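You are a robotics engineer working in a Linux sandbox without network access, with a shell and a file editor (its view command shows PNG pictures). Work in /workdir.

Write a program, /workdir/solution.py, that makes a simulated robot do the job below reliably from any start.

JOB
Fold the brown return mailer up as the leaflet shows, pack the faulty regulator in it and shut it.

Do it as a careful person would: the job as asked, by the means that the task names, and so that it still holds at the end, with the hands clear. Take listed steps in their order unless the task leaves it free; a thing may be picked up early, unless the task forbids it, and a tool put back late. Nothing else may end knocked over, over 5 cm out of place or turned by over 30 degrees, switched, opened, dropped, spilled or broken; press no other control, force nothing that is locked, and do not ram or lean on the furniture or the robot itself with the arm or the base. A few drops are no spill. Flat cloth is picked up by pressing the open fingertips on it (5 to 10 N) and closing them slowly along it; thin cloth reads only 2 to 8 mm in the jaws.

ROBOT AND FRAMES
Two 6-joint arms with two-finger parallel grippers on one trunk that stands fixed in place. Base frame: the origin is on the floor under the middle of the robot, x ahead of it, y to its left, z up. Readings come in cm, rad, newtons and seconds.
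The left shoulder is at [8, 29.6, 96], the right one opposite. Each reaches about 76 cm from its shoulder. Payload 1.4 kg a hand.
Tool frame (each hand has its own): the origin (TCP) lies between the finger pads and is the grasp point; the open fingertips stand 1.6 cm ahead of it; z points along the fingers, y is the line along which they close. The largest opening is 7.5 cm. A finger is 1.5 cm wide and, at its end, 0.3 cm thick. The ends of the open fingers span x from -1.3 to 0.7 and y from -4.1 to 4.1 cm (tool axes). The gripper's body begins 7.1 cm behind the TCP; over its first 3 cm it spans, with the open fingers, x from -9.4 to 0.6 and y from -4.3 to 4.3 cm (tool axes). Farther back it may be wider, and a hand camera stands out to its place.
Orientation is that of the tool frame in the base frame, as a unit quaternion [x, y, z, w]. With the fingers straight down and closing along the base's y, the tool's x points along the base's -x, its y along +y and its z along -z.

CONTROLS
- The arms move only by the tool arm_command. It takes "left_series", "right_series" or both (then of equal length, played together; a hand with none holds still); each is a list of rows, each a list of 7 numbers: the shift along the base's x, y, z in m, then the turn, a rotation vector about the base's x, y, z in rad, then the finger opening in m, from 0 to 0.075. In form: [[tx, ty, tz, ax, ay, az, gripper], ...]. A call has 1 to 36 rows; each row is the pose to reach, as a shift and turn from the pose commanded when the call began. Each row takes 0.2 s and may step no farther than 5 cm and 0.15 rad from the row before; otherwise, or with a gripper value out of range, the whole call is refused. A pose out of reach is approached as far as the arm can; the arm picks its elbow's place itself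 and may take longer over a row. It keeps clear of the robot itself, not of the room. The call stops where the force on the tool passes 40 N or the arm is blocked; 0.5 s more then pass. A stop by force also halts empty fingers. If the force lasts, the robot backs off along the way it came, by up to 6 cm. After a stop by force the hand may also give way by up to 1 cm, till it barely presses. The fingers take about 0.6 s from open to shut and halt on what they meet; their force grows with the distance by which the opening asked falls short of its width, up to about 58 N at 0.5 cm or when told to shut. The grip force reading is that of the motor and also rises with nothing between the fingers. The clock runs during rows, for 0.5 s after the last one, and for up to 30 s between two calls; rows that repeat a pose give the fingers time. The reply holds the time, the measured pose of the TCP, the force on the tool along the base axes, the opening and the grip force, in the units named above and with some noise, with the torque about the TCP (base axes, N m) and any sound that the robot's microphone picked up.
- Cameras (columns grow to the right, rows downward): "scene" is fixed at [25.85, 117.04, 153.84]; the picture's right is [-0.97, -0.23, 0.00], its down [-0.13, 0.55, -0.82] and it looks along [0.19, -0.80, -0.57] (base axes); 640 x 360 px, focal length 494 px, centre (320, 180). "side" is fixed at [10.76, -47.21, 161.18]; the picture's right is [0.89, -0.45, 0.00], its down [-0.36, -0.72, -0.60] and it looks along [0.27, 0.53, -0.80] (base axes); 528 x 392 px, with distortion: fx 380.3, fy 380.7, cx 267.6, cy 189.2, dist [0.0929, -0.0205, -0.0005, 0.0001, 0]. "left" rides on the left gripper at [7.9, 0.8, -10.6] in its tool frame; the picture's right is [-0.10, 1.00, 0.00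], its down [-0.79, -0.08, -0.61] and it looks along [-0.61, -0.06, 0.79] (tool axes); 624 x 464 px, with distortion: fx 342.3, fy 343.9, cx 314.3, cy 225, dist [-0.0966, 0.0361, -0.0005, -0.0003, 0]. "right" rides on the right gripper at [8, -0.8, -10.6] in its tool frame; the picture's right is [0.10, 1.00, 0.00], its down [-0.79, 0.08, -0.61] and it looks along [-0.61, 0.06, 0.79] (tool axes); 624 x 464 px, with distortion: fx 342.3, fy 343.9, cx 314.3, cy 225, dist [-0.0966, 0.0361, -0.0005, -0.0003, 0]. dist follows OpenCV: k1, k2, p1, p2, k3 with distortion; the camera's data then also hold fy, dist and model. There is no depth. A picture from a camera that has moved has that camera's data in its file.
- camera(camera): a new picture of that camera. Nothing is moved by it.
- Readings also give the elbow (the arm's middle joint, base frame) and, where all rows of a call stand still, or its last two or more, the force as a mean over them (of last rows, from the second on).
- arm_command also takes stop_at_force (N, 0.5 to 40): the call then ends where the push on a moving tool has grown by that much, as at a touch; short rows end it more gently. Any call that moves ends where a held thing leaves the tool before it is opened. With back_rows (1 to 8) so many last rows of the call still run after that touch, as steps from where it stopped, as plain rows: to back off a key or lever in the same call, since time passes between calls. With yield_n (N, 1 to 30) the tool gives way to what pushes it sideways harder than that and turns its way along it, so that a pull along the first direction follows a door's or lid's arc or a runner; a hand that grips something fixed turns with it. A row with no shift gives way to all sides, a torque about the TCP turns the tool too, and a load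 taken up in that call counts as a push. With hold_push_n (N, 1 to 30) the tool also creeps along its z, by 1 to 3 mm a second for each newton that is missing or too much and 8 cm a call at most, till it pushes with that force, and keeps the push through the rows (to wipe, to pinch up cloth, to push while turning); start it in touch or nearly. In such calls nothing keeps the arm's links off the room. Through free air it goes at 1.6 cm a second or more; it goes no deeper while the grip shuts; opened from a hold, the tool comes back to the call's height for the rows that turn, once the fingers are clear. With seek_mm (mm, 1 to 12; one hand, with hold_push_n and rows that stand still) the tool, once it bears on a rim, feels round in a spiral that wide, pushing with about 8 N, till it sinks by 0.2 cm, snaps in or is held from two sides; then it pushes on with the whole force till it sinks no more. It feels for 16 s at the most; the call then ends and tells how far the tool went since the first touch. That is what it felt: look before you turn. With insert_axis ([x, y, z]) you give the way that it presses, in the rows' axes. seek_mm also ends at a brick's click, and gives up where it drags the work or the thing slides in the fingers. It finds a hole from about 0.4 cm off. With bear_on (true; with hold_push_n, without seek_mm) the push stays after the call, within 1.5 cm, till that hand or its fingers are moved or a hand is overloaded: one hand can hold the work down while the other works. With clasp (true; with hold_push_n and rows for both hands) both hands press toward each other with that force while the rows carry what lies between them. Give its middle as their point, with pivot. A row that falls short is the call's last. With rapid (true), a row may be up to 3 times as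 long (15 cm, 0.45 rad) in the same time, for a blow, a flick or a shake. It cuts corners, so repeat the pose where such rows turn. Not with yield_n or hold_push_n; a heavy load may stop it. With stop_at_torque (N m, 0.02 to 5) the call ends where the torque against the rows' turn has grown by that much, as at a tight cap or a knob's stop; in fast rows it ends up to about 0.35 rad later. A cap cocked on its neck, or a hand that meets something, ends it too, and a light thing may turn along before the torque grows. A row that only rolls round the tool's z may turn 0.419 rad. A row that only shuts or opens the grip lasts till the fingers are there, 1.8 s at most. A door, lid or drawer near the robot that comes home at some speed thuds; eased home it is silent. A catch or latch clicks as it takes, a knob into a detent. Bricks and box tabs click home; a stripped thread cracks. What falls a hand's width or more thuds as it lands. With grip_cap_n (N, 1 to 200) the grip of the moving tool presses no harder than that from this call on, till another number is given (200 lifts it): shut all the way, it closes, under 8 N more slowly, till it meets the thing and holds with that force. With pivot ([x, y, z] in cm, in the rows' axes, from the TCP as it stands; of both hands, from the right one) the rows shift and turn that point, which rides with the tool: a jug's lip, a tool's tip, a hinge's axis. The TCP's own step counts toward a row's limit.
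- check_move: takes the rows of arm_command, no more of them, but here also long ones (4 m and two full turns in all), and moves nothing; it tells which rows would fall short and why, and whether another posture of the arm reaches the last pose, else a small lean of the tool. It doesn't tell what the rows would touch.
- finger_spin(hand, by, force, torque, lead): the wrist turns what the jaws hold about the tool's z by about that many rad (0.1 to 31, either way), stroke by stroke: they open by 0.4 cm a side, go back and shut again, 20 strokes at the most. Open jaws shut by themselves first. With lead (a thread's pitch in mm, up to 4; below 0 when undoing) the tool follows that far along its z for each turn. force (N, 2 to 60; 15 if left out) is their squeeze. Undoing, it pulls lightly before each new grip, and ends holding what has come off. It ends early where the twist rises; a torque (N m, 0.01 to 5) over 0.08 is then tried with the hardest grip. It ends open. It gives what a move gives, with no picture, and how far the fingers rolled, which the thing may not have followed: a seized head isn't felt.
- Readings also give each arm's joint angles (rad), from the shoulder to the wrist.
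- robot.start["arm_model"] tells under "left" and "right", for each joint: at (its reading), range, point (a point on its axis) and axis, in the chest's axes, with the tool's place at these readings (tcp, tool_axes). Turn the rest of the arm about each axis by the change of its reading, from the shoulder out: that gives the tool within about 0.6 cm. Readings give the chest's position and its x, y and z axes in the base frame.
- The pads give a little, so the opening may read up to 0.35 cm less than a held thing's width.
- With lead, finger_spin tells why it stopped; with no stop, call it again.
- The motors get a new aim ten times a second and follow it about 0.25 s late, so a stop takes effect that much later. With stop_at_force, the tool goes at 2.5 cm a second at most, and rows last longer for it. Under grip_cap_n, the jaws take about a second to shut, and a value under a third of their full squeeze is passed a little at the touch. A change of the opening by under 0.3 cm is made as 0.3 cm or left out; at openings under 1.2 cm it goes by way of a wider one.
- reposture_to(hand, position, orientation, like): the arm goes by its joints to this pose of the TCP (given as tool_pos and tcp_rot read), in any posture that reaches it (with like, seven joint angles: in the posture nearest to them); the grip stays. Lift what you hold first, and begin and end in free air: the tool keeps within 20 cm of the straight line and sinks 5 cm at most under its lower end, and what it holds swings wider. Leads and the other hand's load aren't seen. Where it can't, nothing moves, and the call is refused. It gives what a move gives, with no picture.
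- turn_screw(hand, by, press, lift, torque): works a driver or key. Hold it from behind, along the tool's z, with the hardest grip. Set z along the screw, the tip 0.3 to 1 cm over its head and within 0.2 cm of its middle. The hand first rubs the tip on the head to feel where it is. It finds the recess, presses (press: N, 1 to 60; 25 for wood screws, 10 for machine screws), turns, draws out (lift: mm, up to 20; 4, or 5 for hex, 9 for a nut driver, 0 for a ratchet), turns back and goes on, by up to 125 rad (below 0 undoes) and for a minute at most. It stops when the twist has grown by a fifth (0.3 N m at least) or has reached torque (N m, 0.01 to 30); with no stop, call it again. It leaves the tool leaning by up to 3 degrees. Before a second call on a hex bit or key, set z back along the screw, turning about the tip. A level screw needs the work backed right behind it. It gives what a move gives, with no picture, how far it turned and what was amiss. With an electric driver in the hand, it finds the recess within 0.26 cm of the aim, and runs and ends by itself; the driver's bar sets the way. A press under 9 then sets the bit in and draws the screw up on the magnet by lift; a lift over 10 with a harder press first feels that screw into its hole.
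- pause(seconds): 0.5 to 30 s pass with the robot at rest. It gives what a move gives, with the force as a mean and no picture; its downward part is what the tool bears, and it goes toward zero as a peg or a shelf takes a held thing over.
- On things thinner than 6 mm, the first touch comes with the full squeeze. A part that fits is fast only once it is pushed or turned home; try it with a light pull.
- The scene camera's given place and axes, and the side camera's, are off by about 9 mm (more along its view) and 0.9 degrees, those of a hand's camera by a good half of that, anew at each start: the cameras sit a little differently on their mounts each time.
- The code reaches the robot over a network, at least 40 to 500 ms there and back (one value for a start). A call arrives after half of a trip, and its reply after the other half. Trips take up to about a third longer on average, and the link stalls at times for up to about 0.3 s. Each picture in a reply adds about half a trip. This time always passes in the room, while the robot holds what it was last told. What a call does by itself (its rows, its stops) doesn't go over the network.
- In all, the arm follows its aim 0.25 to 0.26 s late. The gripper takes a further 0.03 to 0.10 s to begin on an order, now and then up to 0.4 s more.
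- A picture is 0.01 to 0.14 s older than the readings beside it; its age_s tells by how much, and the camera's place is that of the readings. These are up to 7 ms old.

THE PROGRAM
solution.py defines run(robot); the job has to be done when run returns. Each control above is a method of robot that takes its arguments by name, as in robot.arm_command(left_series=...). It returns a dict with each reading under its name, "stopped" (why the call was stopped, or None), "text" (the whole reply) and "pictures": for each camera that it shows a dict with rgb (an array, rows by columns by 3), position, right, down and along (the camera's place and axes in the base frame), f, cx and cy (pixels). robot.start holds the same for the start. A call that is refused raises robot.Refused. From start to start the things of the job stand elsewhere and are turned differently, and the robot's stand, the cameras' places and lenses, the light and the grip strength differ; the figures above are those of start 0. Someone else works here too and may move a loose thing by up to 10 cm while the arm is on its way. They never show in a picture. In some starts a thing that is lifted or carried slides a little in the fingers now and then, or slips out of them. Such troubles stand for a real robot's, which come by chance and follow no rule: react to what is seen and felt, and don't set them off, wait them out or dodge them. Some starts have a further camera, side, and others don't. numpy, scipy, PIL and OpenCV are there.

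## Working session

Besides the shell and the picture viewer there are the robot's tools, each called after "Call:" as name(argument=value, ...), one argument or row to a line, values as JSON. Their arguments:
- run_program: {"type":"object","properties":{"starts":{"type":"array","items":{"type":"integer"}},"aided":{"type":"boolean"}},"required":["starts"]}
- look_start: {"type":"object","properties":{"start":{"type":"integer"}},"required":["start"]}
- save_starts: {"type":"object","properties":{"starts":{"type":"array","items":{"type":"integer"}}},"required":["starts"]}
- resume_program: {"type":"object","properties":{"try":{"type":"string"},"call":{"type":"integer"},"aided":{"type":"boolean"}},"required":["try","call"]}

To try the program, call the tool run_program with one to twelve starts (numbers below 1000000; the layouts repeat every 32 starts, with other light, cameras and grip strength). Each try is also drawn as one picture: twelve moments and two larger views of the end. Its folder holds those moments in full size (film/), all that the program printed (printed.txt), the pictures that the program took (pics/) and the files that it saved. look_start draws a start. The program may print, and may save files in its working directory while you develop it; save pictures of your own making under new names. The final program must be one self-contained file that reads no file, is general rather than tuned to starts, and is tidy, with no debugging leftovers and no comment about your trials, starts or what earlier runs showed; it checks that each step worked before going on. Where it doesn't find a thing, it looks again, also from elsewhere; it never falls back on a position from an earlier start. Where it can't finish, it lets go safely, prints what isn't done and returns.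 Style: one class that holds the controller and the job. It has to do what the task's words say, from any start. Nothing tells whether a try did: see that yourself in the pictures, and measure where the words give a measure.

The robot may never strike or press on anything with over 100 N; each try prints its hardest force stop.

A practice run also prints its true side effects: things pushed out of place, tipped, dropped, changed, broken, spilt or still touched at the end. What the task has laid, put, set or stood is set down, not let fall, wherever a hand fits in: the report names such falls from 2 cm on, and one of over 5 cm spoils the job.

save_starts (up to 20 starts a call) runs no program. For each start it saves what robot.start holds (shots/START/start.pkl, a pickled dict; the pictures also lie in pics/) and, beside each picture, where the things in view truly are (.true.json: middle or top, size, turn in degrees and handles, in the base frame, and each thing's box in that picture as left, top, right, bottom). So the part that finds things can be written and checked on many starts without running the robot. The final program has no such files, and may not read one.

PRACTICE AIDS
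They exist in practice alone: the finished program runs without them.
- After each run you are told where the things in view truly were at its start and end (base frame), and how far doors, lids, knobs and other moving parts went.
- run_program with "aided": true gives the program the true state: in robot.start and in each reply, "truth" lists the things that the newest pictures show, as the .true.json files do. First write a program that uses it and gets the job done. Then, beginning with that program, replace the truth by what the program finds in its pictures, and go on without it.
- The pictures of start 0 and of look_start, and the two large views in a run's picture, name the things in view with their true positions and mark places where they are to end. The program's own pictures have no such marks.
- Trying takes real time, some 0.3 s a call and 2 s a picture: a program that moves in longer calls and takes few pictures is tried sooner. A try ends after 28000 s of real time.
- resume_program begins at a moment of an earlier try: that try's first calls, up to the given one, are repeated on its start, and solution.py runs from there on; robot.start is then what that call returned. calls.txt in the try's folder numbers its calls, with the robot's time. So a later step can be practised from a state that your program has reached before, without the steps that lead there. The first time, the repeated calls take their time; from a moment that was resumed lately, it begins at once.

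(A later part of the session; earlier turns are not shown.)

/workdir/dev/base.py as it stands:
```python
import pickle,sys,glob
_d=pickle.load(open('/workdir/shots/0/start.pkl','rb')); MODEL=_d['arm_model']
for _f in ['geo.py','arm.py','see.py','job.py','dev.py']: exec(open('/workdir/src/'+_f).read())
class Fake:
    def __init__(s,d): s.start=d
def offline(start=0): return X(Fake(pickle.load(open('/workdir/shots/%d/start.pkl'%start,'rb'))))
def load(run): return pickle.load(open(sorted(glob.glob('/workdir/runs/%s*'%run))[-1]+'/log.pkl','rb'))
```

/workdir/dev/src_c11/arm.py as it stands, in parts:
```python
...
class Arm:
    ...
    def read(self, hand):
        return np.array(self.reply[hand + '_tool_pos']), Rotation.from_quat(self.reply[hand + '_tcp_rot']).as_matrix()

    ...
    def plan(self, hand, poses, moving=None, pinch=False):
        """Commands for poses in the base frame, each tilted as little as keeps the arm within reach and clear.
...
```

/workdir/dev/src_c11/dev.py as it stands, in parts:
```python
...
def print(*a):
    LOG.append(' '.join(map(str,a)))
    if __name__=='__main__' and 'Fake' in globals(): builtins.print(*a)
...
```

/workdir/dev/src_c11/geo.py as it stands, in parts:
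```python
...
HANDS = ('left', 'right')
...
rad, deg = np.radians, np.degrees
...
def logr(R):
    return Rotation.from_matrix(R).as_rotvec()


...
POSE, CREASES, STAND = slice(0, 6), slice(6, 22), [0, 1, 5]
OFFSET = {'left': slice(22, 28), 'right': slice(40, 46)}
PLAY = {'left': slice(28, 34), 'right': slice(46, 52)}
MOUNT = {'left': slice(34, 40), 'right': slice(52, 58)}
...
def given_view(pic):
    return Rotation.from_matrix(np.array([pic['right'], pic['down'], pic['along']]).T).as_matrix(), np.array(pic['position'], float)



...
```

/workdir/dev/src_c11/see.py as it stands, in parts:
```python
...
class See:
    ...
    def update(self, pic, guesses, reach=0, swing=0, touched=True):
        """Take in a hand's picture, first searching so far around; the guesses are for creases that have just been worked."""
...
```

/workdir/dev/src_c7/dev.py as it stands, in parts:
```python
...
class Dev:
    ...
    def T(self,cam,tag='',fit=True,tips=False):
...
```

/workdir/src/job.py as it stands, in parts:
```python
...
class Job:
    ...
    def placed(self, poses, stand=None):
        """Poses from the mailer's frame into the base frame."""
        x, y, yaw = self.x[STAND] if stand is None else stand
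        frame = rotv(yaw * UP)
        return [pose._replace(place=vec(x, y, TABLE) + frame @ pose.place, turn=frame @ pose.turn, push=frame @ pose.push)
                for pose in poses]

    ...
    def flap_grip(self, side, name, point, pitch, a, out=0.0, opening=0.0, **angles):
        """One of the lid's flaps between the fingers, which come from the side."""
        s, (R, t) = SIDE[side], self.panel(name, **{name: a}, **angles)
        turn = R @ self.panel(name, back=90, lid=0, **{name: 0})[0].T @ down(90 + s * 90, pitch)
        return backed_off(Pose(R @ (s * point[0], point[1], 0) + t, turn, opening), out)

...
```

View /workdir/dev/m.png

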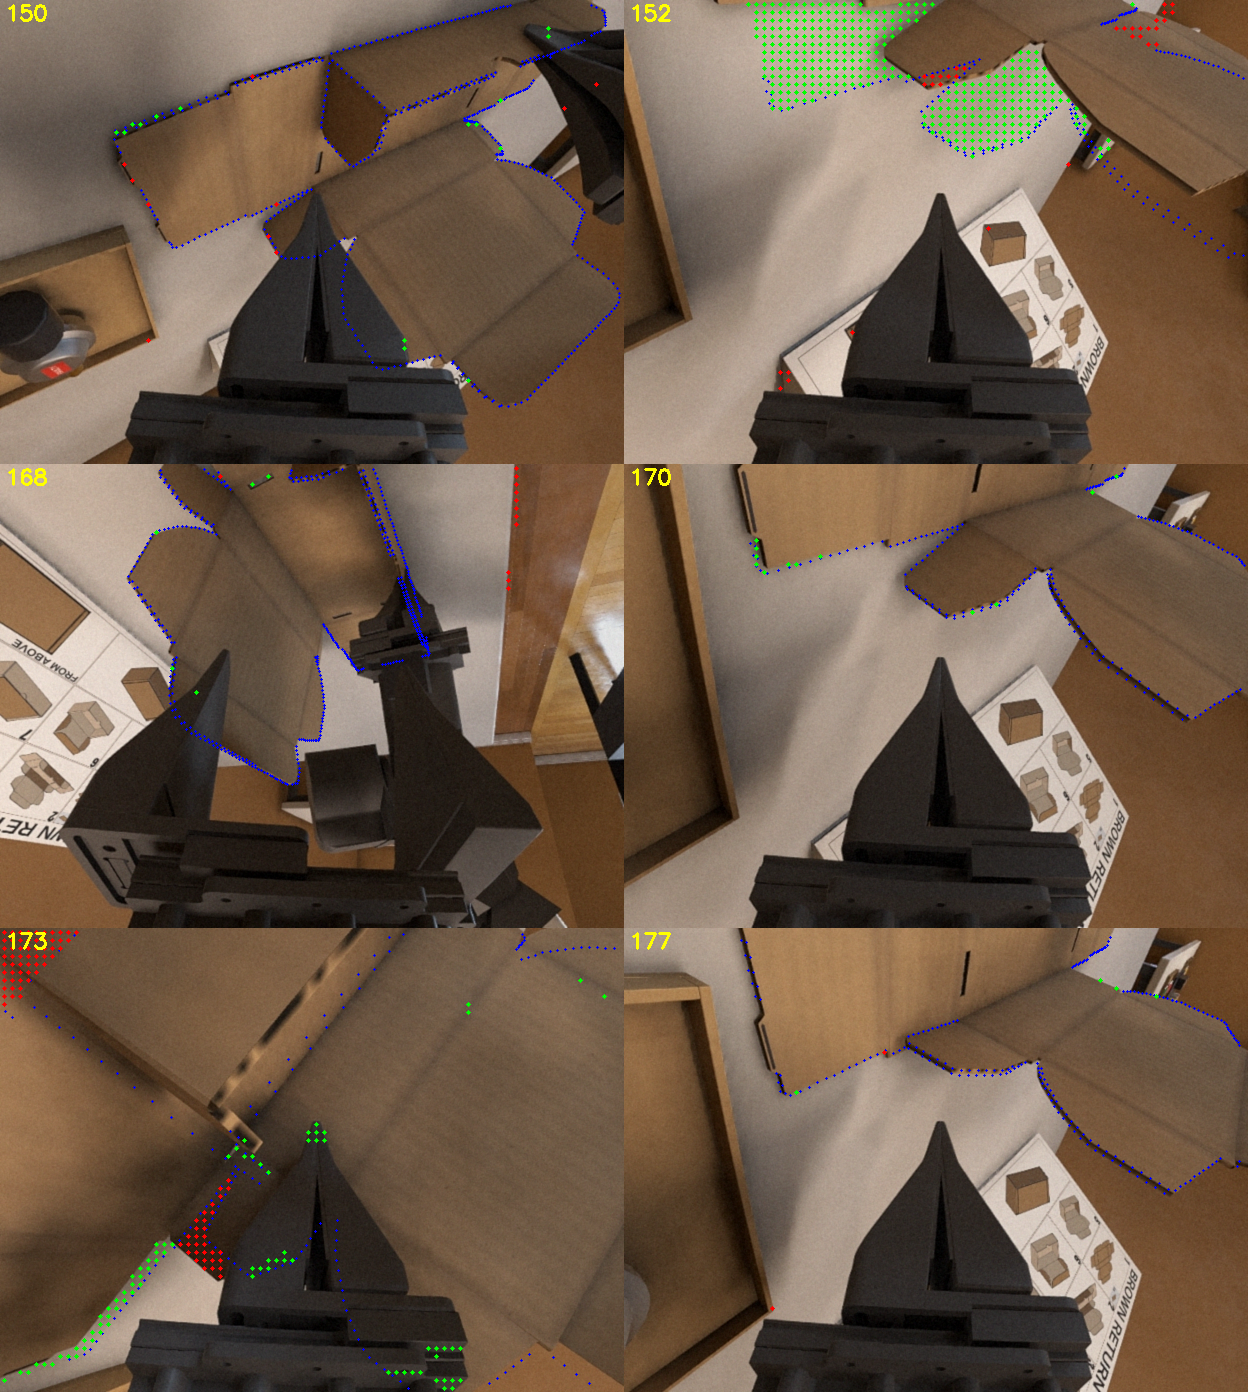

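```bash
cd /workdir && cat > dev/q.py <<'EOF'
exec(open('/workdir/dev/base.py').read())
d=sorted(glob.glob('/workdir/runs/%s*'%sys.argv[1]))[-1]; h=sys.argv[2]
L=pickle.load(open(d+'/log.pkl','rb'))
for e in L:
    if e['n'] in map(int,sys.argv[3:]):
        r=e['r']; st=pickle.loads(e['state'])
        builtins.print(e['n'],e['kind'],e['stack'][:3],r['clock'],'pos',r[h+'_tool_pos'],'aim',st['aim'][h][0],'dR',deg(logr(Rotation.from_quat(r[h+'_tcp_rot']).as_matrix()@st['aim'][h][1].T)),'q',deg(r[h+'_joint angles']).round(),'F',r[h+'_contact_force'],'M',r[h+'_moment'],e['kind']=='pic' and e['pic'].get('age_s'))
EOF
python3 dev/q.py 084_start26 right 150 151 152 169 170 171 172 173 176 177 179 180; sed -n 1,200p src/see.py
```

```text
150 pic ['picture', 'look', 'fold_ear'] 373.1 pos [40.19, -7.24, 80.92] aim [40.11 -7.18 81.19] dR [ 0.06 -0.39 -0.38] q [ 21.  29.   0. 117.   7.  67.  31.] F [4.5, 2.5, -1.8] M [0.04, -0.06, -0.1] 0.097
151 move ['go', 'move', 'travel'] 376.5 pos [54.14, -7.28, 78.47] aim [54.33 -7.16 78.69] dR [-0.24  0.7  -0.18] q [11. 75.  0. 42. 50. 43. 16.] F [-4.5, 0.0, 0.8] M [-0.07, 0.04, -0.05] False
152 pic ['picture', 'look', 'approach'] 376.5 pos [54.14, -7.28, 78.47] aim [54.33 -7.16 78.69] dR [-0.24  0.7  -0.18] q [11. 75.  0. 42. 50. 43. 16.] F [-4.5, 0.0, 0.8] M [-0.07, 0.04, -0.05] 0.096
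169 move ['go', 'move', 'travel'] 418.7 pos [55.2, -7.77, 79.16] aim [54.91 -7.64 78.84] dR [-0.34 -0.28 -0.12] q [10. 75.  0. 41. 50. 43. 17.] F [-1.6, 0.2, 2.6] M [-0.07, 0.0, -0.02] False
170 pic ['picture', 'look', 'approach'] 418.7 pos [55.2, -7.77, 79.16] aim [54.91 -7.64 78.84] dR [-0.34 -0.28 -0.12] q [10. 75.  0. 41. 50. 43. 17.] F [-1.6, 0.2, 2.6] M [-0.07, 0.0, -0.02] 0.091
171 move ['go', 'move', 'fold_ear'] 423.1 pos [49.65, 1.28, 76.15] aim [49.68  1.37 76.15] dR [ 0.11 -0.3   0.45] q [ 26.  52.   0. 106. -27.  72.  66.] F [-4.5, -2.2, 3.7] M [-0.01, -0.03, 0.06] False
172 move ['wait', 'fold_ear', '<lambda>'] 431.6 pos [49.67, 1.31, 76.16] aim [49.68  1.37 76.15] dR [ 0.11 -0.3   0.45] q [ 26.  52.   0. 106. -27.  72.  66.] F [-1.9, -0.9, 1.7] M [0.0, 0.01, 0.06] False
173 pic ['peek', 'fold_ear', '<lambda>'] 431.6 pos [49.67, 1.31, 76.16] aim [49.68  1.37 76.15] dR [ 0.11 -0.3   0.45] q [ 26.  52.   0. 106. -27.  72.  66.] F [-1.9, -0.9, 1.7] M [0.0, 0.01, 0.06] 0.092
176 move ['go', 'move', 'travel'] 437.4 pos [52.68, -8.16, 78.92] aim [52.79 -7.98 78.84] dR [-0.28 -0.16 -0.28] q [10. 68.  0. 57. 42. 41. 20.] F [-10.4, 0.4, 1.9] M [-0.04, -0.01, -0.01] False
177 pic ['picture', 'look', 'approach'] 437.4 pos [52.68, -8.16, 78.92] aim [52.79 -7.98 78.84] dR [-0.28 -0.16 -0.28] q [10. 68.  0. 57. 42. 41. 20.] F [-10.4, 0.4, 1.9] M [-0.04, -0.01, -0.01] 0.105
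179 move ['wait', 'fold_ear', '<lambda>'] 450.2 pos [49.13, 1.63, 75.74] aim [49.35  1.65 75.91] dR [0.02 0.28 0.87] q [ 27.  52.   0. 106. -26.  72.  66.] F [-2.5, -2.0, 2.4] M [-0.01, -0.05, 0.01] False
180 pic ['peek', 'fold_ear', '<lambda>'] 450.2 pos [49.13, 1.63, 75.74] aim [49.35  1.65 75.91] dR [0.02 0.28 0.87] q [ 27.  52.   0. 106. -26.  72.  66.] F [-2.5, -2.0, 2.4] M [-0.01, -0.05, 0.01] 0.097
PLAY_SIZE = rad(np.array([.15, .15, .15, .4, .5, .5]))
CAMERA, SIGHT = np.array([8, 0, -10.6]), unit([-0.35, 0, 0.94])
EDGE_PLACES = np.arange(16, 44, 0.5)
LABEL_HEIGHT = TABLE + 3.1
FINGER_CORNER = np.array([[0.7, -3.87, 1.4], [0.7, 3.87, 1.4]])


def lattice(*axes):
    return np.stack(np.meshgrid(*axes, indexing='ij'), -1).reshape(-1, len(axes))


def sample(image, pixels):
    """The image at these pixels (rows by columns by 2), 0 outside it."""
    return cv2.remap(image, *np.moveaxis(pixels.astype(np.float32), -1, 0), cv2.INTER_LINEAR)


def find_fingertip(rgb, pixel, reach=36, zoom=4):
    """The topmost point of the dark finger near this pixel, if the ground behind it is bright."""
    u, v = np.round(pixel).astype(int)
    patch = rgb[v - reach:v + reach + 10, u - reach:u + reach, 0].astype(np.float32)
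    patch = cv2.resize(patch, None, fx=zoom, fy=zoom, interpolation=cv2.INTER_CUBIC)
    ground, finger = np.median(patch[:reach * zoom // 2]), np.percentile(patch[-10 * zoom:], 15)
    if ground < finger * 1.6 + 15:
        return None
    mask = (patch < (ground + finger) / 2).astype(np.uint8)
    mask = cv2.morphologyEx(mask, cv2.MORPH_OPEN, cv2.getStructuringElement(cv2.MORPH_ELLIPSE, (15, 15)))
    count, labels, stats, _ = cv2.connectedComponentsWithStats(mask)
    if count < 2:
        return None
    ys, xs = np.nonzero(labels == 1 + stats[1:, 4].argmax())
    if ys.min() < 2:
        return None
    return np.array([xs[ys < ys.min() + 3 * zoom].mean() + .5, ys.min()]) / zoom - .5 + (u - reach, v - reach)


class See:
    def start_estimate(self):
        self.x = np.zeros(STATES)
        spread = np.full(STATES, rad(0.1))
        self.x[2], spread[:3] = TABLE + CARD / 2, 0.05
        for hand in HANDS:
            spread[OFFSET[hand]], spread[PLAY[hand]] = rad(np.array([.6, .6, .8, 2, 2, 2])), PLAY_SIZE
            spread[MOUNT[hand]] = [.3, .3, .3, .008, .008, .008]
        self.P, self.before = np.diag(spread ** 2), self.x.copy()
        self.seen_from = {hand: self.joints(hand) for hand in HANDS}
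        self.edge, self.edge_votes, self.grey = 22.0, np.zeros(len(EDGE_PLACES)), {}
        self.tray, self.regulator, self.fixed = None, None, []

    def expect(self, index, value, spread):
        """Forget what was known of these states and take a new guess."""
        index = np.atleast_1d(np.arange(STATES)[index])
        self.P[index, :] = self.P[:, index] = 0
        self.P[index, index] = np.square(spread)
        if value is not None:
            self.x[index] = value

    def loosen(self, index, spread):
        self.P[index, index] += np.square(spread)

    def view(self, pic, x=None):
        """Turn and place of a picture's camera, and its shift and turn for each state."""
        hand, x, J = pic['camera'], self.x if x is None else x, np.zeros((6, STATES))
        if hand not in HANDS:
            return given_view(pic), J
        (R, t), (p0, R0), (p1, R1) = given_view(pic), self.read(hand), self.tool(hand, x)
        mount = x[MOUNT[hand]]
        t = p1 + R1 @ (R0.T @ (t - p0) + mount[:3])
        _, _, axes, points = self.forward(hand, self.joints(hand) + self.misreading(hand, x))
        J[:, OFFSET[hand]] = J[:, PLAY[hand]] = np.vstack([np.cross(axes, t - points).T, axes.T])
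        J[:, MOUNT[hand]] = np.kron(np.eye(2), R1)
        return (R1 @ rotv(mount[3:]) @ R0.T @ R, t), J

    def bare_table(self, view, rays):
        """Which rays meet the table where only the mailer can lie."""
        spot = view[1][:2] + rays[:, :2] * (TABLE - view[1][2]) / np.minimum(rays[:, 2:], -1e-3)
        bare = (spot[:, 0] > self.edge + 1) & (spot[:, 0] < self.edge + 42) & (spot[:, 1] > -35) & (spot[:, 1] < 62)
        return bare if self.tray is None else bare & (np.linalg.norm(spot - self.tray[:2], axis=1) > 12)

    def develop(self, camera, pic):
        """Add maps of how brown and how bright each pixel is, where an arm hides things, and what is surely card (1) or not (-1)."""
        pic = dict(pic, camera=camera)
        height, width = pic['rgb'].shape[:2]
        smooth = cv2.GaussianBlur(pic['rgb'].astype(np.float32), (0, 0), 0.7) + 6
        brown, bright = np.log(smooth[..., 0] / smooth[..., 2]), np.log(smooth.mean(2))
        view, pixels = self.view(pic)[0], lattice(np.arange(4, height, 8), np.arange(4, width, 8))[:, ::-1]
        rays = rays_of(pic, view, pixels)
        bare = self.bare_table(view, rays)
        bright -= np.percentile(bright, 85)
        tint, light = brown[4::8, 4::8].ravel(), bright[4::8, 4::8].ravel()
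        table = bare & (light > -0.6) & (tint < self.grey.get(camera, 9) + 0.15)
        if table.sum() > 100:
            self.grey[camera] = np.median(tint[table & (tint < np.percentile(tint[table], 20) + 0.12)])
        brown -= self.grey.get(camera, 0.2)
        hidden = ((bright < -0.72) & (brown < 0.18)) | (bright < -1.45)
        hidden = cv2.dilate(cv2.morphologyEx(hidden.astype(np.uint8), cv2.MORPH_OPEN, np.ones((7, 7), np.uint8)), np.ones((5, 5), np.uint8))
        for hand in HANDS:
            centres, radii = self.balls(hand, self.joints(hand)[None] + self.x[OFFSET[hand]], 0)
            for centre, radius in zip(centres[0, -6:], radii[-6:]):
                depth = (centre - view[1]) @ view[0][:, 2]
                if hand != camera and depth > 8:
                    cv2.circle(hidden, np.round(project(pic, view, centre)).astype(int), int(radius * pic['f'] / depth), 1, -1)
        bare = cv2.resize(bare.reshape(-1, len(range(4, width, 8))).astype(np.float32), (width, height))
        card = np.minimum(np.clip((brown - 0.19) / 0.1, -1, 1), bare) * (1 - hidden)
        return dict(pic, brown=brown, bright=bright, hidden=hidden.astype(np.float32), card=card, pixels=pixels)

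    def search(self, pic, middle, reach, swing):
        """The stand near this one at which the mailer's outline best parts card from table, and the share of it that does."""
        view, x = self.view(pic)[0], self.x.copy()
        for step, turn, gap in ((2, 8, 1.3), (0.5, 2, 0.6)):
            x[STAND] = middle
            frames = panel_frames(x)
            inside, outside = (carry(frames, RIM_PANEL, RIM_POINT + side * gap * RIM_NORMAL) for side in (-1, 1))
            clear = np.flatnonzero(np.isinf(cast(frames, view[1], outside - view[1]).min(1)))[::3]
            probes = np.vstack([inside[clear], outside[clear]])
            flat = (probes[:, :2] - middle[:2]) @ rotv(middle[2] * UP)[:2, :2]
            changes = lattice(*(np.arange(-most, most + 0.01, by) for most, by in ((reach, step), (reach, step), (swing, turn))))
            stands, scores = middle + changes * (1, 1, rad(1)), []
            for some in np.array_split(stands, len(stands) // 2000 + 1):
                points = np.dstack([stood(some, flat), np.tile(probes[:, 2], (len(some), 1))])
                scores.append(sample(pic['card'], project(pic, view, points)) @ np.repeat([0.5, -0.5], len(clear)) / len(clear))
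            scores = np.concatenate(scores)
            best = (scores - 0.002 * np.linalg.norm(changes / (step, step, turn), axis=1)).argmax()
            middle, reach, swing = stands[best], 2, 8
        return middle, scores[best]

    def overlap(self, pic, x):
        """How many of the picture's cells agree with this estimate as to where card is, and how many don't."""
        view, card = self.view(pic, x)[0], pic['card'][4::8, 4::8].ravel()
        sure = (card > 0.5) | (card < -0.95)
        covered = np.isfinite(cast(panel_frames(x), view[1], rays_of(pic, view, pic['pixels'])[sure]).min(1, initial=np.inf))
        return (covered & (card[sure] > 0)).sum(), (covered != (card[sure] > 0)).sum()

    def edge_model(self, pic, view, frames, x):
        """The edges that should show: panel, point on the blank, way across in the picture, and what lies either side."""
        count = len(RIM_PANEL)
        panel, fold, face = np.tile(RIM_PANEL, 2), np.tile(RIM_FOLD, 2), np.repeat([1., -1.], count)
        local, outward = np.tile(RIM_POINT, (2, 1)) + face[:, None] * UP * CARD / 2, np.tile(RIM_NORMAL, (2, 1))
        point, out = carry(frames, panel, local), carry(frames, panel, outward, False)
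        normal = frames[0][panel, :, 2] * face[:, None]
        sight = unit(view[1] - point)
        face_shows = (normal * sight).sum(1) > 0.08
        pixel = project(pic, view, point)
        height, width = pic['rgb'].shape[:2]
        depth = (point - view[1]) @ view[0][:, 2]
        cut_width = (out * sight).sum(1) * CARD * pic['f'] / np.maximum(depth, 1)
        keep = np.where(face_shows, (cut_width < 0.7) | (cut_width > 1.5), cut_width > 0.7)
        keep &= ~fold | ((face < 0) & (x[5 + panel] > rad(55)))
        keep &= (depth > 3) & (np.abs(pixel - (width / 2, height / 2)) < (width / 2 - 4, height / 2 - 4)).all(1)
        panel, fold, local, point, out, normal, pixel, face_shows, cut_width = (
            a[keep] for a in (panel, fold, local, point, out, normal, pixel, face_shows, cut_width))
        along = project(pic, view, point + 0.02 * np.cross(normal, out)) - pixel
        across = unit(along[:, ::-1] * (1, -1) + 1e-12)
        inward = np.where(face_shows[:, None], out, normal)
        across *= np.sign(((pixel - project(pic, view, point - 0.02 * inward)) * across).sum(1))[:, None]
        hits = cast(frames, view[1], point - view[1])
        hits[np.arange(len(panel)), panel] = np.inf
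        seen = hits.min(1, initial=np.inf) > 0.995
        backed = np.zeros(len(panel), bool)
        for reach in (1.5, 4) if len(panel) else ():
            rays = rays_of(pic, view, pixel + reach * across)
            backed |= np.isfinite(cast(frames, view[1], rays).min(1)) | ~self.bare_table(view, rays)
        # kind 0: face | table, 1: face | cut, 2: cut | table, 3: cut | other, 4: face | other
        both = face_shows & (cut_width > 1.5)
        kind = np.where(fold, 4 * (both | backed), np.where(both, 1, np.where(face_shows, 4 * backed, 2 + backed)))
        return panel[seen], local[seen], pixel[seen], across[seen], kind[seen]

    def edge_rows(self, pic, view, J_view, frames, x, panel, local, across):
        """The edges' pixels, and how far each state moves them across."""
        point = carry(frames, panel, local)
        pixel = project(pic, view, point)
        slope = np.stack([((project(pic, view, point + e * 1e-3) - pixel) * across).sum(1) for e in np.eye(3)], 1) * 1e3
        J = -np.c_[slope, np.cross(point - view[1], slope)] @ J_view
        J[:, POSE] = np.c_[slope, np.cross(point - x[:3], slope)]
        every = np.arange(1, len(PANELS))
        axes, pivots = carry(frames, every, AXIS[1:], False), carry(frames, every, PIVOT[1:])
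        J[:, CREASES] = CHAIN[panel] * (np.cross(axes, point[:, None] - pivots) * slope[:, None]).sum(2)
        return pixel, J

    def edge_strength(self, pic, pixel, across, kind, offsets):
        """How much the picture looks like each edge at these offsets across it (0 to 1), and where it is hidden."""
        def at(name, shift):
            pixels = pixel[:, None] + (offsets + shift)[None, :, None] * across[:, None]
            return sample(pic[name], np.clip(pixels, 0, np.array(pic[name].shape[::-1]) - 1))
        fades, lightens = at('brown', -1.5) - at('brown', 1.5), at('bright', 1.2) - at('bright', -1.2)
        bare, card = np.clip((0.35 - at('brown', 3.5)) / 0.15, 0, 1), np.clip((at('brown', -3) - 0.12) / 0.12, 0, 1)
        strength = np.choose(kind[:, None], [fades / 0.25 * bare * card, -lightens / 0.4 * card,
                                             (lightens / 0.5 + np.maximum(fades, 0) / 0.6) * bare,
                                             lightens / 0.4, np.hypot(lightens, fades) / 0.3 * card])
        hidden = np.maximum(at('hidden', -2), at('hidden', 2)) > 0.1
        return np.where(hidden, 0, np.tanh(np.maximum(strength, 0))), hidden

    def edges_found(self, pic, x, slack):
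        """For each point of an edge that should show, how strongly it does so within this many pixels."""
        _, _, *edges = self.edge_model(pic, self.view(pic, x)[0], panel_frames(x), x)
        if not len(edges[0]):
            return np.zeros(0)
        strength, hidden = self.edge_strength(pic, *edges, np.arange(-slack, slack + 1.))
        return strength.max(1)[~hidden.any(1)]

    def fit(self, pic, x, rounds=(24, 16, 10, 6, 4, 3)):
```

```bash
cd /workdir && sed -n 200,360p src/see.py; cat dev/ov.py dev/replay.py
```

```text
    def fit(self, pic, x, rounds=(24, 16, 10, 6, 4, 3)):
        """Pull the estimate, beginning at x, onto the picture's edges."""
        x, prior = x.copy(), np.linalg.inv(self.P)
        information = prior
        for widest in rounds:
            (view, J_view), frames = self.view(pic, x), panel_frames(x)
            panel, local, pixel, across, kind = self.edge_model(pic, view, frames, x)
            if len(panel) < 5:
                break
            _, J = self.edge_rows(pic, view, J_view, frames, x, panel, local, across)
            reach = np.clip(3 * np.sqrt(((J @ self.P) * J).sum(1)), 3, widest)
            offsets = np.arange(-widest - .5, widest + .6, 0.5)
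            strength, _ = self.edge_strength(pic, pixel, across, kind, offsets)
            a, b, c = strength[:, :-2], strength[:, 1:-1], strength[:, 2:]
            peak = np.where((b >= a) & (b > c) & (b > 0.2) & (np.abs(offsets[1:-1]) <= reach[:, None]), b, 0)
            where = offsets[1:-1] + 0.25 * np.clip((a - c) / np.minimum(a - 2 * b + c, -1e-6), -1, 1)
            change = np.zeros(STATES)
            for share in (0.6, 0.4, 0.3, 0.25):
                width = np.maximum(reach * share, 0.9)
                miss = where - (J @ change)[:, None]
                vote = peak ** 2 * np.exp(-0.5 * (miss / width[:, None]) ** 2)
                total = vote.sum(1) + 1e-9
                weight = total / (total + 0.15) / (1.6 * width) ** 2
                information = prior + J.T @ (J * weight[:, None])
                change = np.linalg.solve(information, J.T @ (weight * (vote * where).sum(1) / total) - prior @ (x - self.x))
            x += change
        return x, information

    def seat_camera(self, hand, pic):
        """Refine the camera's seat by where the open fingertips show."""
        def pixels(x):
            p, R = self.tool(hand, x)
            return project(pic, self.view(pic, x)[0], p + FINGER_CORNER @ R.T)
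        expected = pixels(self.x)
        found = [find_fingertip(pic['rgb'], pixel) for pixel in expected]
        if any(tip is None for tip in found):
            return False
        H = np.zeros((4, STATES))
        for i in range(STATES)[MOUNT[hand]]:
            H[:, i] = (pixels(self.x + 1e-4 * np.eye(STATES)[i]) - expected).ravel() / 1e-4
        miss, S = (np.array(found) - expected).ravel(), H @ self.P @ H.T + 1.5 ** 2 * np.eye(4)
        if miss @ np.linalg.solve(S, miss) > 20:
            return False
        gain = np.linalg.solve(S, H @ self.P).T
        self.x, self.P = self.x + gain @ miss, self.P - gain @ H @ self.P
        return True

    def moved_on(self, hand):
        """The joints' play is only partly what it was at the last look."""
        q = self.joints(hand)
        kept = np.ones(STATES)
        kept[PLAY[hand]] = 0.85 * np.exp(-np.linalg.norm(q - self.seen_from[hand]) / 0.8)
        self.seen_from[hand] = q
        self.x, self.P = self.x * kept, self.P * np.outer(kept, kept)
        self.P[PLAY[hand], PLAY[hand]] += np.diag((1 - kept[PLAY[hand]] ** 2) * PLAY_SIZE ** 2)

    def support(self, pic, x, names, angles):
        """How well the picture bears out the estimate x with these creases at these angles."""
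        x = x.copy()
        x[[crease(name) for name in names]] = rad(angles)
        return (self.edges_found(pic, x, 5) - 0.3).sum() - 0.3 * self.overlap(pic, x)[1]

    def scan(self, pic, x, name, guess):
        """Try a crease at the angles about and between its former one and the one expected, with some favour for that."""
        low, high = sorted((guess, deg(self.before[crease(name)])))
        angles = np.r_[guess, np.arange(low - 16, high + 17, 3 if name in ('back', 'lid') else 5)]
        return rad(max(angles, key=lambda angle: self.support(pic, x, [name], angle) - min(((angle - guess) / 8) ** 2, 8)))

    def likeliest(self, pic, names):
        """The angles of these creases, anywhere from flat to upright, that explain the picture best."""
        cases = lattice(*[np.linspace(0, 90, count) for count in ([19], [10, 7], [10, 4, 5])[len(names) - 1]])
        changes = np.abs(cases - deg(self.x[[crease(name) for name in names]])).mean(1)
        scores = [self.support(pic, self.x, names, angles) for angles in cases] - changes / 20
        return dict(zip(names, cases[scores.argmax()]))

    def track(self, pic, guesses, stand, least=0):
        """Fit the estimate to a hand's picture, beginning at this stand; False if that doesn't come out right."""
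        before, begin = (self.x.copy(), self.P.copy()), self.x.copy()
        begin[STAND] += change_of(self.x[STAND], stand)
        if guesses:
            begin[STAND] = self.fit(pic, begin)[0][STAND]
        for name, guess in guesses.items():
            begin[crease(name)] = self.scan(pic, begin, name, guess)
            self.expect(crease(name), begin[crease(name)], rad(5))
        x, information = self.fit(pic, begin)
        self.surprise = (x - self.x) @ np.linalg.solve(self.P, x - self.x)  # DEV
        if (x - self.x) @ np.linalg.solve(self.P, x - self.x) > 40:
            self.expect(STAND, begin[STAND], (1.5, 1.5, rad(4)))
            x, information = self.fit(pic, begin)
        (right, wrong), edges = self.overlap(pic, x), self.edges_found(pic, x, 2)
        share = ((edges > 0.3).sum() + 5) / (len(edges) + 7)
        self.seen = right, wrong, 100 * share, len(edges)  # DEV
        good = share > (0.42 if wrong < 40 + 0.2 * right else 0.53) and right >= least and wrong < 80 + right
        self.x, self.P = (x, np.linalg.inv(information)) if good else before
        return good

    def update(self, pic, guesses, reach=0, swing=0, touched=True):
        """Take in a hand's picture, first searching so far around; the guesses are for creases that have just been worked."""
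        self.moved_on(pic['camera'])
        if touched:
            self.loosen(STAND, vec(0.3, 0.3, rad(1)))
            self.loosen(np.arange(STATES)[CREASES], np.where(np.abs(self.x[CREASES]) > 0.1, rad(1), rad(0.1)))
        for name in self.fixed:
            self.expect(crease(name), rad(90), rad(1))
        for name, guess in guesses.items():
            self.expect(crease(name), rad(guess), rad(20))
        if not reach and self.track(pic, guesses, self.x[STAND]):
            return True
        stand, score = self.search(pic, self.x[STAND], reach or 12, swing or 32)
        self.found = stand * (1, 1, 57.3), score  # DEV
        return score > (0.3 if swing > 90 else 0.1) and self.track(pic, guesses, stand, 150)

    def picture(self, camera):
        self.call('camera', camera=camera)
        return self.develop(camera, self.reply['pictures'][camera])

    def look(self, hand, **guesses):
        found = self.update(self.picture(hand), guesses)
        self.compare(hand, guesses)  # DEV
        if not found:
            raise Hitch('the mailer is not as expected')

    def look_from_afar(self, hand, target, distance=34, swing=0, pitch=8, roll=0):
        """Point a hand's camera at a place, as nearly from this side and distance as the arm can."""
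        out = target[:2] - self.arm[hand]['point'][0, :2]
        changes = lattice([0, -20, 20, -40, 40], np.arange(0, 50, 7), [0, -15, 15], [0, -5, 5, 10])
        views = changes[np.argsort(np.linalg.norm(changes / (2, 1, 1, 0.4), axis=1))] + (swing, pitch, roll, distance)
        R = np.array([down(deg(np.arctan2(out[1], out[0])) + view[0], *view[1:3]) for view in views])
        p = target - R @ CAMERA - views[:, 3:] * (R @ SIGHT)
        q, margin = self.inverse(hand, p, R)
        usable = np.flatnonzero((margin > 0.2) & (self.clearance(hand, q, 7.5) > 3))
        if not len(usable):
            raise Hitch('no place to look from')
        self.travel(hand, (*self.aim_for(hand, p[usable[0]], R[usable[0]], np.zeros(3), np.zeros(3)), 7.5))
        return self.picture(hand)

    def note_table_edge(self, pic):
        """Count for each x of EDGE_PLACES along how much of it the picture shows table ahead and something else behind."""
        spots = lattice(EDGE_PLACES, np.arange(-36, 56), [TABLE]).reshape(len(EDGE_PLACES), -1, 3)
        table = np.clip((0.25 - pic['brown']) / 0.1, -1, 1) * (1 - pic['hidden'])
        ahead, behind = (sample(table, project(pic, self.view(pic)[0], spots + (shift, 0, 0))) for shift in (1, -1))
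        clear = inland((spots[..., :2] - self.x[:2]) @ rotv(self.x[5] * UP)[:2, :2]) == 0
        self.edge_votes += (np.maximum(np.minimum(ahead, -behind), 0) * clear).sum(1)
        if self.tray is None and self.edge_votes.max() > 5:
            self.edge = EDGE_PLACES[np.convolve(self.edge_votes, [1, 2, 3, 2, 1], 'same').argmax()]

    def find_label(self, pic):
        """The regulator's middle and the way of its axis, by the red label on its top; None if that doesn't show."""
        red, green, blue = np.moveaxis(np.log(cv2.GaussianBlur(pic['rgb'].astype(np.float32), (0, 0), 1) + 6), -1, 0)
        mask = cv2.morphologyEx((red + blue - 2 * green > 0.25).astype(np.uint8), cv2.MORPH_CLOSE, np.ones((5, 5), np.uint8))
        count, labels, stats, _ = cv2.connectedComponentsWithStats(mask)
        view = self.view(pic)[0]
        for i in 1 + np.argsort(-stats[1:, 4])[:8]:
            rays = rays_of(pic, view, np.argwhere(labels == i)[:, ::-1])
            spots = view[1][:2] + rays[:, :2] * (LABEL_HEIGHT - view[1][2]) / np.minimum(rays[:, 2:], -1e-3)
            middle, (variances, axes) = spots.mean(0), np.linalg.eigh(np.cov(spots.T, bias=True))
            width, length = np.sqrt(12 * np.maximum(variances, 0))
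            self.label = width, length  # DEV
            if self.edge < middle[0] < self.edge + 48 and abs(middle[1]) < 55 and 0.7 < width < 2 and 1.5 < length < 3.2:
                return np.r_[middle, np.arctan2(axes[1, 1], axes[0, 1])]
        return None
"""ov.py RUN n...: picture with the estimate's edges, and the card map against the model"""
exec(open('/workdir/dev/base.py').read())
from PIL import Image
L=load(sys.argv[1]); c=offline(21); out=[]
for n in map(int,sys.argv[2:]):
    e=[e for e in L if e['n']==n][0]; c.__dict__.update(pickle.loads(e['state'])); c.reply=e['r']
    pic=c.develop(e['cam'],e['pic']); view=c.view(pic)[0]; im=pic['rgb'].copy()
    _,_,px,_,kind=c.edge_model(pic,view,panel_frames(c.x),c.x)
    for p in px: cv2.circle(im,tuple(np.round(p).astype(int).tolist()),1,(0,0,255),-1)
    card=pic['card'][4::8,4::8].ravel(); cov=np.isfinite(cast(panel_frames(c.x),view[1],rays_of(pic,view,pic['pixels'])).min(1))
    for p,k,v in zip(pic['pixels'],card,cov):
        if abs(k)>.5 and (k>0)!=v: cv2.circle(im,tuple(p.tolist()),2,(255,0,0) if k>0 else (0,255,0),-1)
    cv2.putText(im,str(n),(5,20),0,.7,(255,255,0),2); out.append(im)
while len(out)%2 and len(out)>1: out.append(out[0]*0)
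Image.fromarray(np.vstack([np.hstack(out[i:i+2]) for i in range(0,len(out),2)])).save('/workdir/dev/m.png')
"""re.py RUN n [guess=..]: replay one look with the tracks it tries"""
exec(open('/workdir/dev/base.py').read())
from PIL import Image
L=load(sys.argv[1]); c=offline(21); n=int(sys.argv[2]); g={a.split('=')[0]:float(a.split('=')[1]) for a in sys.argv[3:]}
i=[k for k,e in enumerate(L) if e['n']==n][0]; e=L[i]; c.__dict__.update(pickle.loads(L[i-1]['state'])); c.reply=e['r']
pic=c.develop(e['cam'],e['pic']); out=[]
def draw(x):
    view=c.view(pic,x)[0]; im=pic['rgb'].copy(); _,_,px,_,kind=c.edge_model(pic,view,panel_frames(x),x)
    for p in px: cv2.circle(im,tuple(np.round(p).astype(int).tolist()),1,(0,0,255),-1)
    out.append(im)
draw(c.x); fit=c.fit
def f(*a,**k):
    x,I=fit(*a,**k); draw(x); ed=c.edges_found(pic,x,2)
    builtins.print('fit',x[STAND]*(1,1,57.3),'from',a[1][STAND]*(1,1,57.3),c.overlap(pic,x),'%.2f'%(ed>.3).mean(),len(ed),{k:round(deg(x[crease(k)])) for k in g}); return x,I
c.fit=f
builtins.print(c.update(pic,g),true_state(e['truth']))
out=out[:4]
while len(out)%2: out.append(out[0]*0)
Image.fromarray(np.vstack([np.hstack(out[i:i+2]) for i in range(0,len(out),2)])).save('/workdir/dev/m.png')
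```

```bash
cd /workdir && cat > dev/q2.py <<'EOF'
exec(open('/workdir/dev/base.py').read())
L=load(sys.argv[1])
for e in L:
    if e['n'] in map(int,sys.argv[2:]):
        p=e['pic']; builtins.print(e['n'],p['position'],p['along'],p['right'])
        for t in e['truth']:
            if any(k in t['name'] for k in('right back ear','right inner','right lid wing')) or t['name']=='brown return mailer': builtins.print('   ',{k:v for k,v in t.items() if k in('name','centre','yaw','tilt','now','box')})
        x=pickle.loads(e['state'])['x']; builtins.print('  x',x[:6],deg(x[OFFSET['right']]),deg(x[PLAY['right']]),x[MOUNT['right']])
EOF
python3 dev/q2.py 084_start26 150 152 170
```

```text
150 [ 29.92 -12.5   87.47] [ 0.78  0.38 -0.49] [-0.1   0.85  0.51]
    {'name': 'brown return mailer', 'centre': [42.5, 8.4, 74.2], 'yaw': -85.0, 'tilt': 0}
    {'name': 'brown return mailer right inner wall', 'centre': [44.2, -9.5, 74.3], 'now': -0.0}
    {'name': 'brown return mailer right lid wing', 'centre': [50.1, -1.1, 85.0], 'now': 0.3}
    {'name': 'brown return mailer right back ear', 'centre': [50.4, -2.2, 76.6], 'now': -24.3}
  x [43.44  9.99 74.12  0.    0.   -1.45] [ 1.37 -0.25  0.52 -5.23 -2.   -1.38] [ 0.   -0.19 -0.11 -0.03 -0.53  0.32] [ 0.58  0.18 -0.34  0.01 -0.01 -0.  ]
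152 [ 46.17 -15.87  84.65] [ 0.6   0.63 -0.48] [-0.1   0.66  0.75]
    {'name': 'brown return mailer', 'centre': [42.5, 8.3, 74.2], 'yaw': -85.0, 'tilt': 0}
    {'name': 'brown return mailer right back ear', 'centre': [50.4, -2.2, 76.6], 'now': -24.3}
    {'name': 'brown return mailer right lid wing', 'centre': [50.1, -1.1, 85.0], 'now': 0.3}
    {'name': 'brown return mailer right inner wall', 'centre': [44.2, -9.5, 74.3], 'now': -0.0}
  x [43.44  9.99 74.12  0.    0.   -1.45] [ 1.37 -0.25  0.52 -5.23 -2.   -1.38] [ 0.   -0.02 -0.01 -0.   -0.05  0.03] [ 0.58  0.18 -0.34  0.01 -0.01 -0.  ]
170 [ 46.93 -16.2   85.21] [ 0.63  0.62 -0.46] [-0.1   0.66  0.75]
    {'name': 'brown return mailer', 'centre': [43.9, 8.4, 74.1], 'yaw': -86.0, 'tilt': 0}
    {'name': 'brown return mailer right back ear', 'centre': [51.6, -2.4, 76.5], 'now': -24.3}
    {'name': 'brown return mailer right lid wing', 'centre': [51.3, -1.2, 85.0], 'now': 0.3}
    {'name': 'brown return mailer right inner wall', 'centre': [45.1, -9.5, 74.2], 'now': -0.0}
  x [45.16  9.94 74.11  0.    0.   -1.47] [ 1.34 -0.19  0.4  -5.15 -2.09 -1.32] [ 0.06 -0.06  0.01  0.35 -0.57 -0.04] [ 0.58  0.17 -0.35  0.01 -0.01 -0.  ]
```

```bash
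cd /workdir && cat > dev/q2.py <<'EOF'
exec(open('/workdir/dev/base.py').read())
for run in sys.argv[1:]:
  L=load(run); out=[]
  for i,e in enumerate(L):
    if e['kind']=='pic' and e['tag']!='peek':
        h=e['cam']; r=e['r']; R,t=given_view(e['pic']); p0=np.array(r[h+'_tool_pos']); R0=Rotation.from_quat(r[h+'_tcp_rot']).as_matrix()
        st=pickle.loads(e['state'])
        out.append((e['n'],h,R0.T@(t-p0),R0.T@R,st.get('surprise',0),e['pic'].get('age_s'),r['clock']-L[i-1]['r']['clock'],e['stack'][1:4]))
  for h in HANDS:
    o=[a for a in out if a[1]==h]; m=np.median([a[2] for a in o],0); R=o[0][3]
    for a in o:
        d=np.linalg.norm(a[2]-m); an=deg(np.linalg.norm(logr(a[3]@R.T)))
        if d>.1 or a[4]>25: builtins.print(run,a[0],h,'d %.2f an %.2f s %.0f age %.2f dt %.1f'%(d,an,a[4],a[5],a[6]),a[7])
  builtins.print(L[151]['r'].keys() if 0 else L[151]['r']['text'][:300])
EOF
python3 dev/q2.py 084_start26 084_start22
```

```text
084_start26 138 left d 0.03 an 0.09 s 30 age 0.09 dt 0.0 ['look', 'approach', 'hold_front']
084_start26 23 right d 0.13 an 0.07 s 4 age 0.10 dt 0.0 ['look_from_afar', 'find_regulator', 'survey']
084_start26 76 right d 0.08 an 0.27 s 31 age 0.10 dt 0.0 ['look_from_afar', 'calibrate', '<lambda>']
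084_start26 93 right d 0.11 an 0.06 s 4 age 0.09 dt 0.0 ['look', 'approach', 'pin_floor']
084_start26 108 right d 0.13 an 0.11 s 5 age 0.11 dt 0.0 ['look', 'approach', 'pin_floor']
084_start26 123 right d 0.11 an 0.11 s 3 age 0.09 dt 0.0 ['look', 'approach', 'raise_front_wall']
084_start26 150 right d 0.12 an 0.09 s 4 age 0.10 dt 0.0 ['look', 'fold_ear', '<lambda>']
084_start26 152 right d 0.21 an 0.28 s 76 age 0.10 dt 0.0 ['look', 'approach', 'fold_ear']
084_start26 161 right d 0.11 an 0.11 s 2 age 0.11 dt 0.0 ['look_from_afar', 'take_stock', 'achieve']
084_start26 170 right d 0.13 an 0.15 s 10 age 0.09 dt 0.0 ['look', 'approach', 'fold_ear']
084_start26 175 right d 0.16 an 0.08 s 7 age 0.10 dt 0.0 ['look', 'fold_ear', '<lambda>']
084_start26 177 right d 0.13 an 0.03 s 4 age 0.10 dt 0.0 ['look', 'approach', 'fold_ear']
084_start26 182 right d 0.12 an 0.14 s 5 age 0.11 dt 0.0 ['look', 'fold_ear', '<lambda>']
084_start26 187 right d 0.12 an 0.10 s 11 age 0.08 dt 0.0 ['look', 'approach', 'hold_front']
084_start26 221 right d 0.11 an 0.04 s 12 age 0.11 dt 0.0 ['look', 'approach', 'roll_in']
084_start26 310 right d 0.19 an 0.09 s 0 age 0.11 dt 0.0 ['look', 'approach', 'fold_tuck']
084_start26 322 right d 0.11 an 0.07 s 16 age 0.09 dt 0.0 ['look', 'approach', 'start_wing']
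084_start26 327 right d 0.13 an 0.07 s 5 age 0.09 dt 0.0 ['look', 'approach', 'fold_wing']
taken
084_start22 138 left d 0.06 an 0.31 s 26 age 0.02 dt 0.0 ['look', 'approach', 'hold_front']
084_start22 175 left d 0.11 an 0.15 s 3 age 0.03 dt 0.0 ['look', 'approach', 'fold_ear']
084_start22 78 right d 0.12 an 0.05 s 10 age 0.03 dt 0.0 ['look_from_afar', 'calibrate', '<lambda>']
084_start22 93 right d 0.11 an 0.07 s 2 age 0.04 dt 0.0 ['look', 'approach', 'pin_floor']
084_start22 108 right d 0.14 an 0.12 s 4 age 0.05 dt 0.0 ['look', 'approach', 'pin_floor']
084_start22 123 right d 0.13 an 0.14 s 4 age 0.04 dt 0.0 ['look', 'approach', 'raise_front_wall']
084_start22 145 right d 0.12 an 0.13 s 18 age 0.02 dt 0.0 ['look', 'approach', 'fold_ear']
084_start22 150 right d 0.14 an 0.12 s 3 age 0.05 dt 0.0 ['look', 'fold_ear', '<lambda>']
084_start22 152 right d 0.12 an 0.15 s 4 age 0.04 dt 0.0 ['look', 'approach', 'fold_ear']
084_start22 157 right d 0.15 an 0.19 s 6 age 0.03 dt 0.0 ['look', 'fold_ear', '<lambda>']
084_start22 196 right d 0.12 an 0.10 s 10 age 0.03 dt 0.0 ['look', 'approach', 'roll_in']
084_start22 272 right d 0.11 an 0.14 s 1 age 0.04 dt 0.0 ['look', 'approach', 'fold_tuck']
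084_start22 284 right d 0.15 an 0.09 s 8 age 0.04 dt 0.0 ['look', 'approach', 'start_wing']
084_start22 295 right d 0.03 an 0.16 s 63 age 0.03 dt 0.0 ['look_from_afar', 'overview', 'fold_wing']
taken
```

```bash
cd /workdir && cat dev/base.py; cat > dev/q3.py <<'EOF'
exec(open('/workdir/dev/base.py').read())
L=load('084_start7'); c=offline(7); e=[e for e in L if e['n']==169][0]; c.__dict__.update(pickle.loads(e['state'])); c.reply=e['r']
for stand in ((42,11,-84),(44,17,-82),(40,11,-86),(39.5,24,-81),(45.5,11,-88)):
  c.x[STAND]=stand[0],stand[1],rad(stand[2]); out=[]
  for pitch,pt in ((45,(10.3,17)),(35,(10.6,17.5)),(28,(10.8,18.3))):
   for w in(-20,-28):
    def grip(back,*where): return c.flap_grip('R','wingR',pt,pitch,*where,back=back)
    way=[grip(78,0,out_,o) for out_,o in((8,5.5),(4,5.5),(0,5.5),(0,0))]+list(map(grip,np.linspace(78,94,5),np.linspace(0,w,5)))+[grip(92,-6,8,4)]
    try: c.plan('right',c.placed(way),'wingR',True)
    except Hitch: pass
    out.append('p%d w%d %.0f/%.2f/%.1f'%(pitch,w,*c.planned))
  builtins.print(stand,*out,sep=' | ')
EOF
python3 dev/q3.py
```

```text
import pickle,sys,glob
_d=pickle.load(open('/workdir/shots/0/start.pkl','rb')); MODEL=_d['arm_model']
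for _f in ['geo.py','arm.py','see.py','job.py','dev.py']: exec(open('/workdir/src/'+_f).read())
class Fake:
    def __init__(s,d): s.start=d
def offline(start=0): return X(Fake(pickle.load(open('/workdir/shots/%d/start.pkl'%start,'rb'))))
def load(run): return pickle.load(open(sorted(glob.glob('/workdir/runs/%s*'%run))[-1]+'/log.pkl','rb'))
   plan right wingR tilt 16 margin -0.19 gap 2.6 7 10
   plan right wingR tilt 16 margin -0.54 gap 2.9 7 10
   plan right wingR tilt 28 margin -0.23 gap 3.1 8 10
   plan right wingR tilt 28 margin -0.62 gap 3.5 7 10
   plan right wingR tilt 28 margin -0.55 gap 3.0 8 10
   plan right wingR tilt 28 margin -0.55 gap 3.3 7 10
(42, 11, -84) | p45 w-20 16/-0.19/2.6 | p45 w-28 16/-0.54/2.9 | p35 w-20 28/-0.23/3.1 | p35 w-28 28/-0.62/3.5 | p28 w-20 28/-0.55/3.0 | p28 w-28 28/-0.55/3.3
   plan right wingR tilt 28 margin -0.83 gap 2.9 7 10
   plan right wingR tilt 28 margin -1.69 gap 2.0 7 10
   plan right wingR tilt 28 margin -0.84 gap 4.6 6 10
   plan right wingR tilt 28 margin -1.40 gap 4.0 6 10
   plan right wingR tilt 28 margin -1.23 gap 4.6 2 10
   plan right wingR tilt 28 margin -1.29 gap 4.6 2 10
(44, 17, -82) | p45 w-20 28/-0.83/2.9 | p45 w-28 28/-1.69/2.0 | p35 w-20 28/-0.84/4.6 | p35 w-28 28/-1.40/4.0 | p28 w-20 28/-1.23/4.6 | p28 w-28 28/-1.29/4.6
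   plan right wingR tilt 20 margin 0.04 gap 2.5 8 10
   plan right wingR tilt 16 margin -0.08 gap 1.3 8 10
   plan right wingR tilt 24 margin -0.17 gap 2.5 8 10
   plan right wingR tilt 24 margin -0.17 gap 1.9 8 10
(40, 11, -86) | p45 w-20 8/0.10/1.8 | p45 w-28 8/0.06/1.1 | p35 w-20 20/0.04/2.5 | p35 w-28 16/-0.08/1.3 | p28 w-20 24/-0.17/2.5 | p28 w-28 24/-0.17/1.9
   plan right wingR tilt 28 margin -0.33 gap 4.4 7 10
   plan right wingR tilt 28 margin -1.28 gap 4.9 6 10
   plan right wingR tilt 28 margin -0.44 gap 4.1 7 10
   plan right wingR tilt 28 margin -1.14 gap 4.6 5 10
   plan right wingR tilt 28 margin -0.93 gap 4.2 6 10
   plan right wingR tilt 28 margin -1.12 gap 4.6 5 10
(39.5, 24, -81) | p45 w-20 28/-0.33/4.4 | p45 w-28 28/-1.28/4.9 | p35 w-20 28/-0.44/4.1 | p35 w-28 28/-1.14/4.6 | p28 w-20 28/-0.93/4.2 | p28 w-28 28/-1.12/4.6
   plan right wingR tilt 24 margin -0.20 gap 2.4 5 10
   plan right wingR tilt 20 margin -0.82 gap 3.1 6 10
   plan right wingR tilt 28 margin -0.32 gap 3.2 8 10
   plan right wingR tilt 28 margin -0.80 gap 3.8 6 10
   plan right wingR tilt 28 margin -0.68 gap 3.2 8 10
   plan right wingR tilt 28 margin -0.70 gap 3.3 6 10
(45.5, 11, -88) | p45 w-20 24/-0.20/2.4 | p45 w-28 20/-0.82/3.1 | p35 w-20 28/-0.32/3.2 | p35 w-28 28/-0.80/3.8 | p28 w-20 28/-0.68/3.2 | p28 w-28 28/-0.70/3.3
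```

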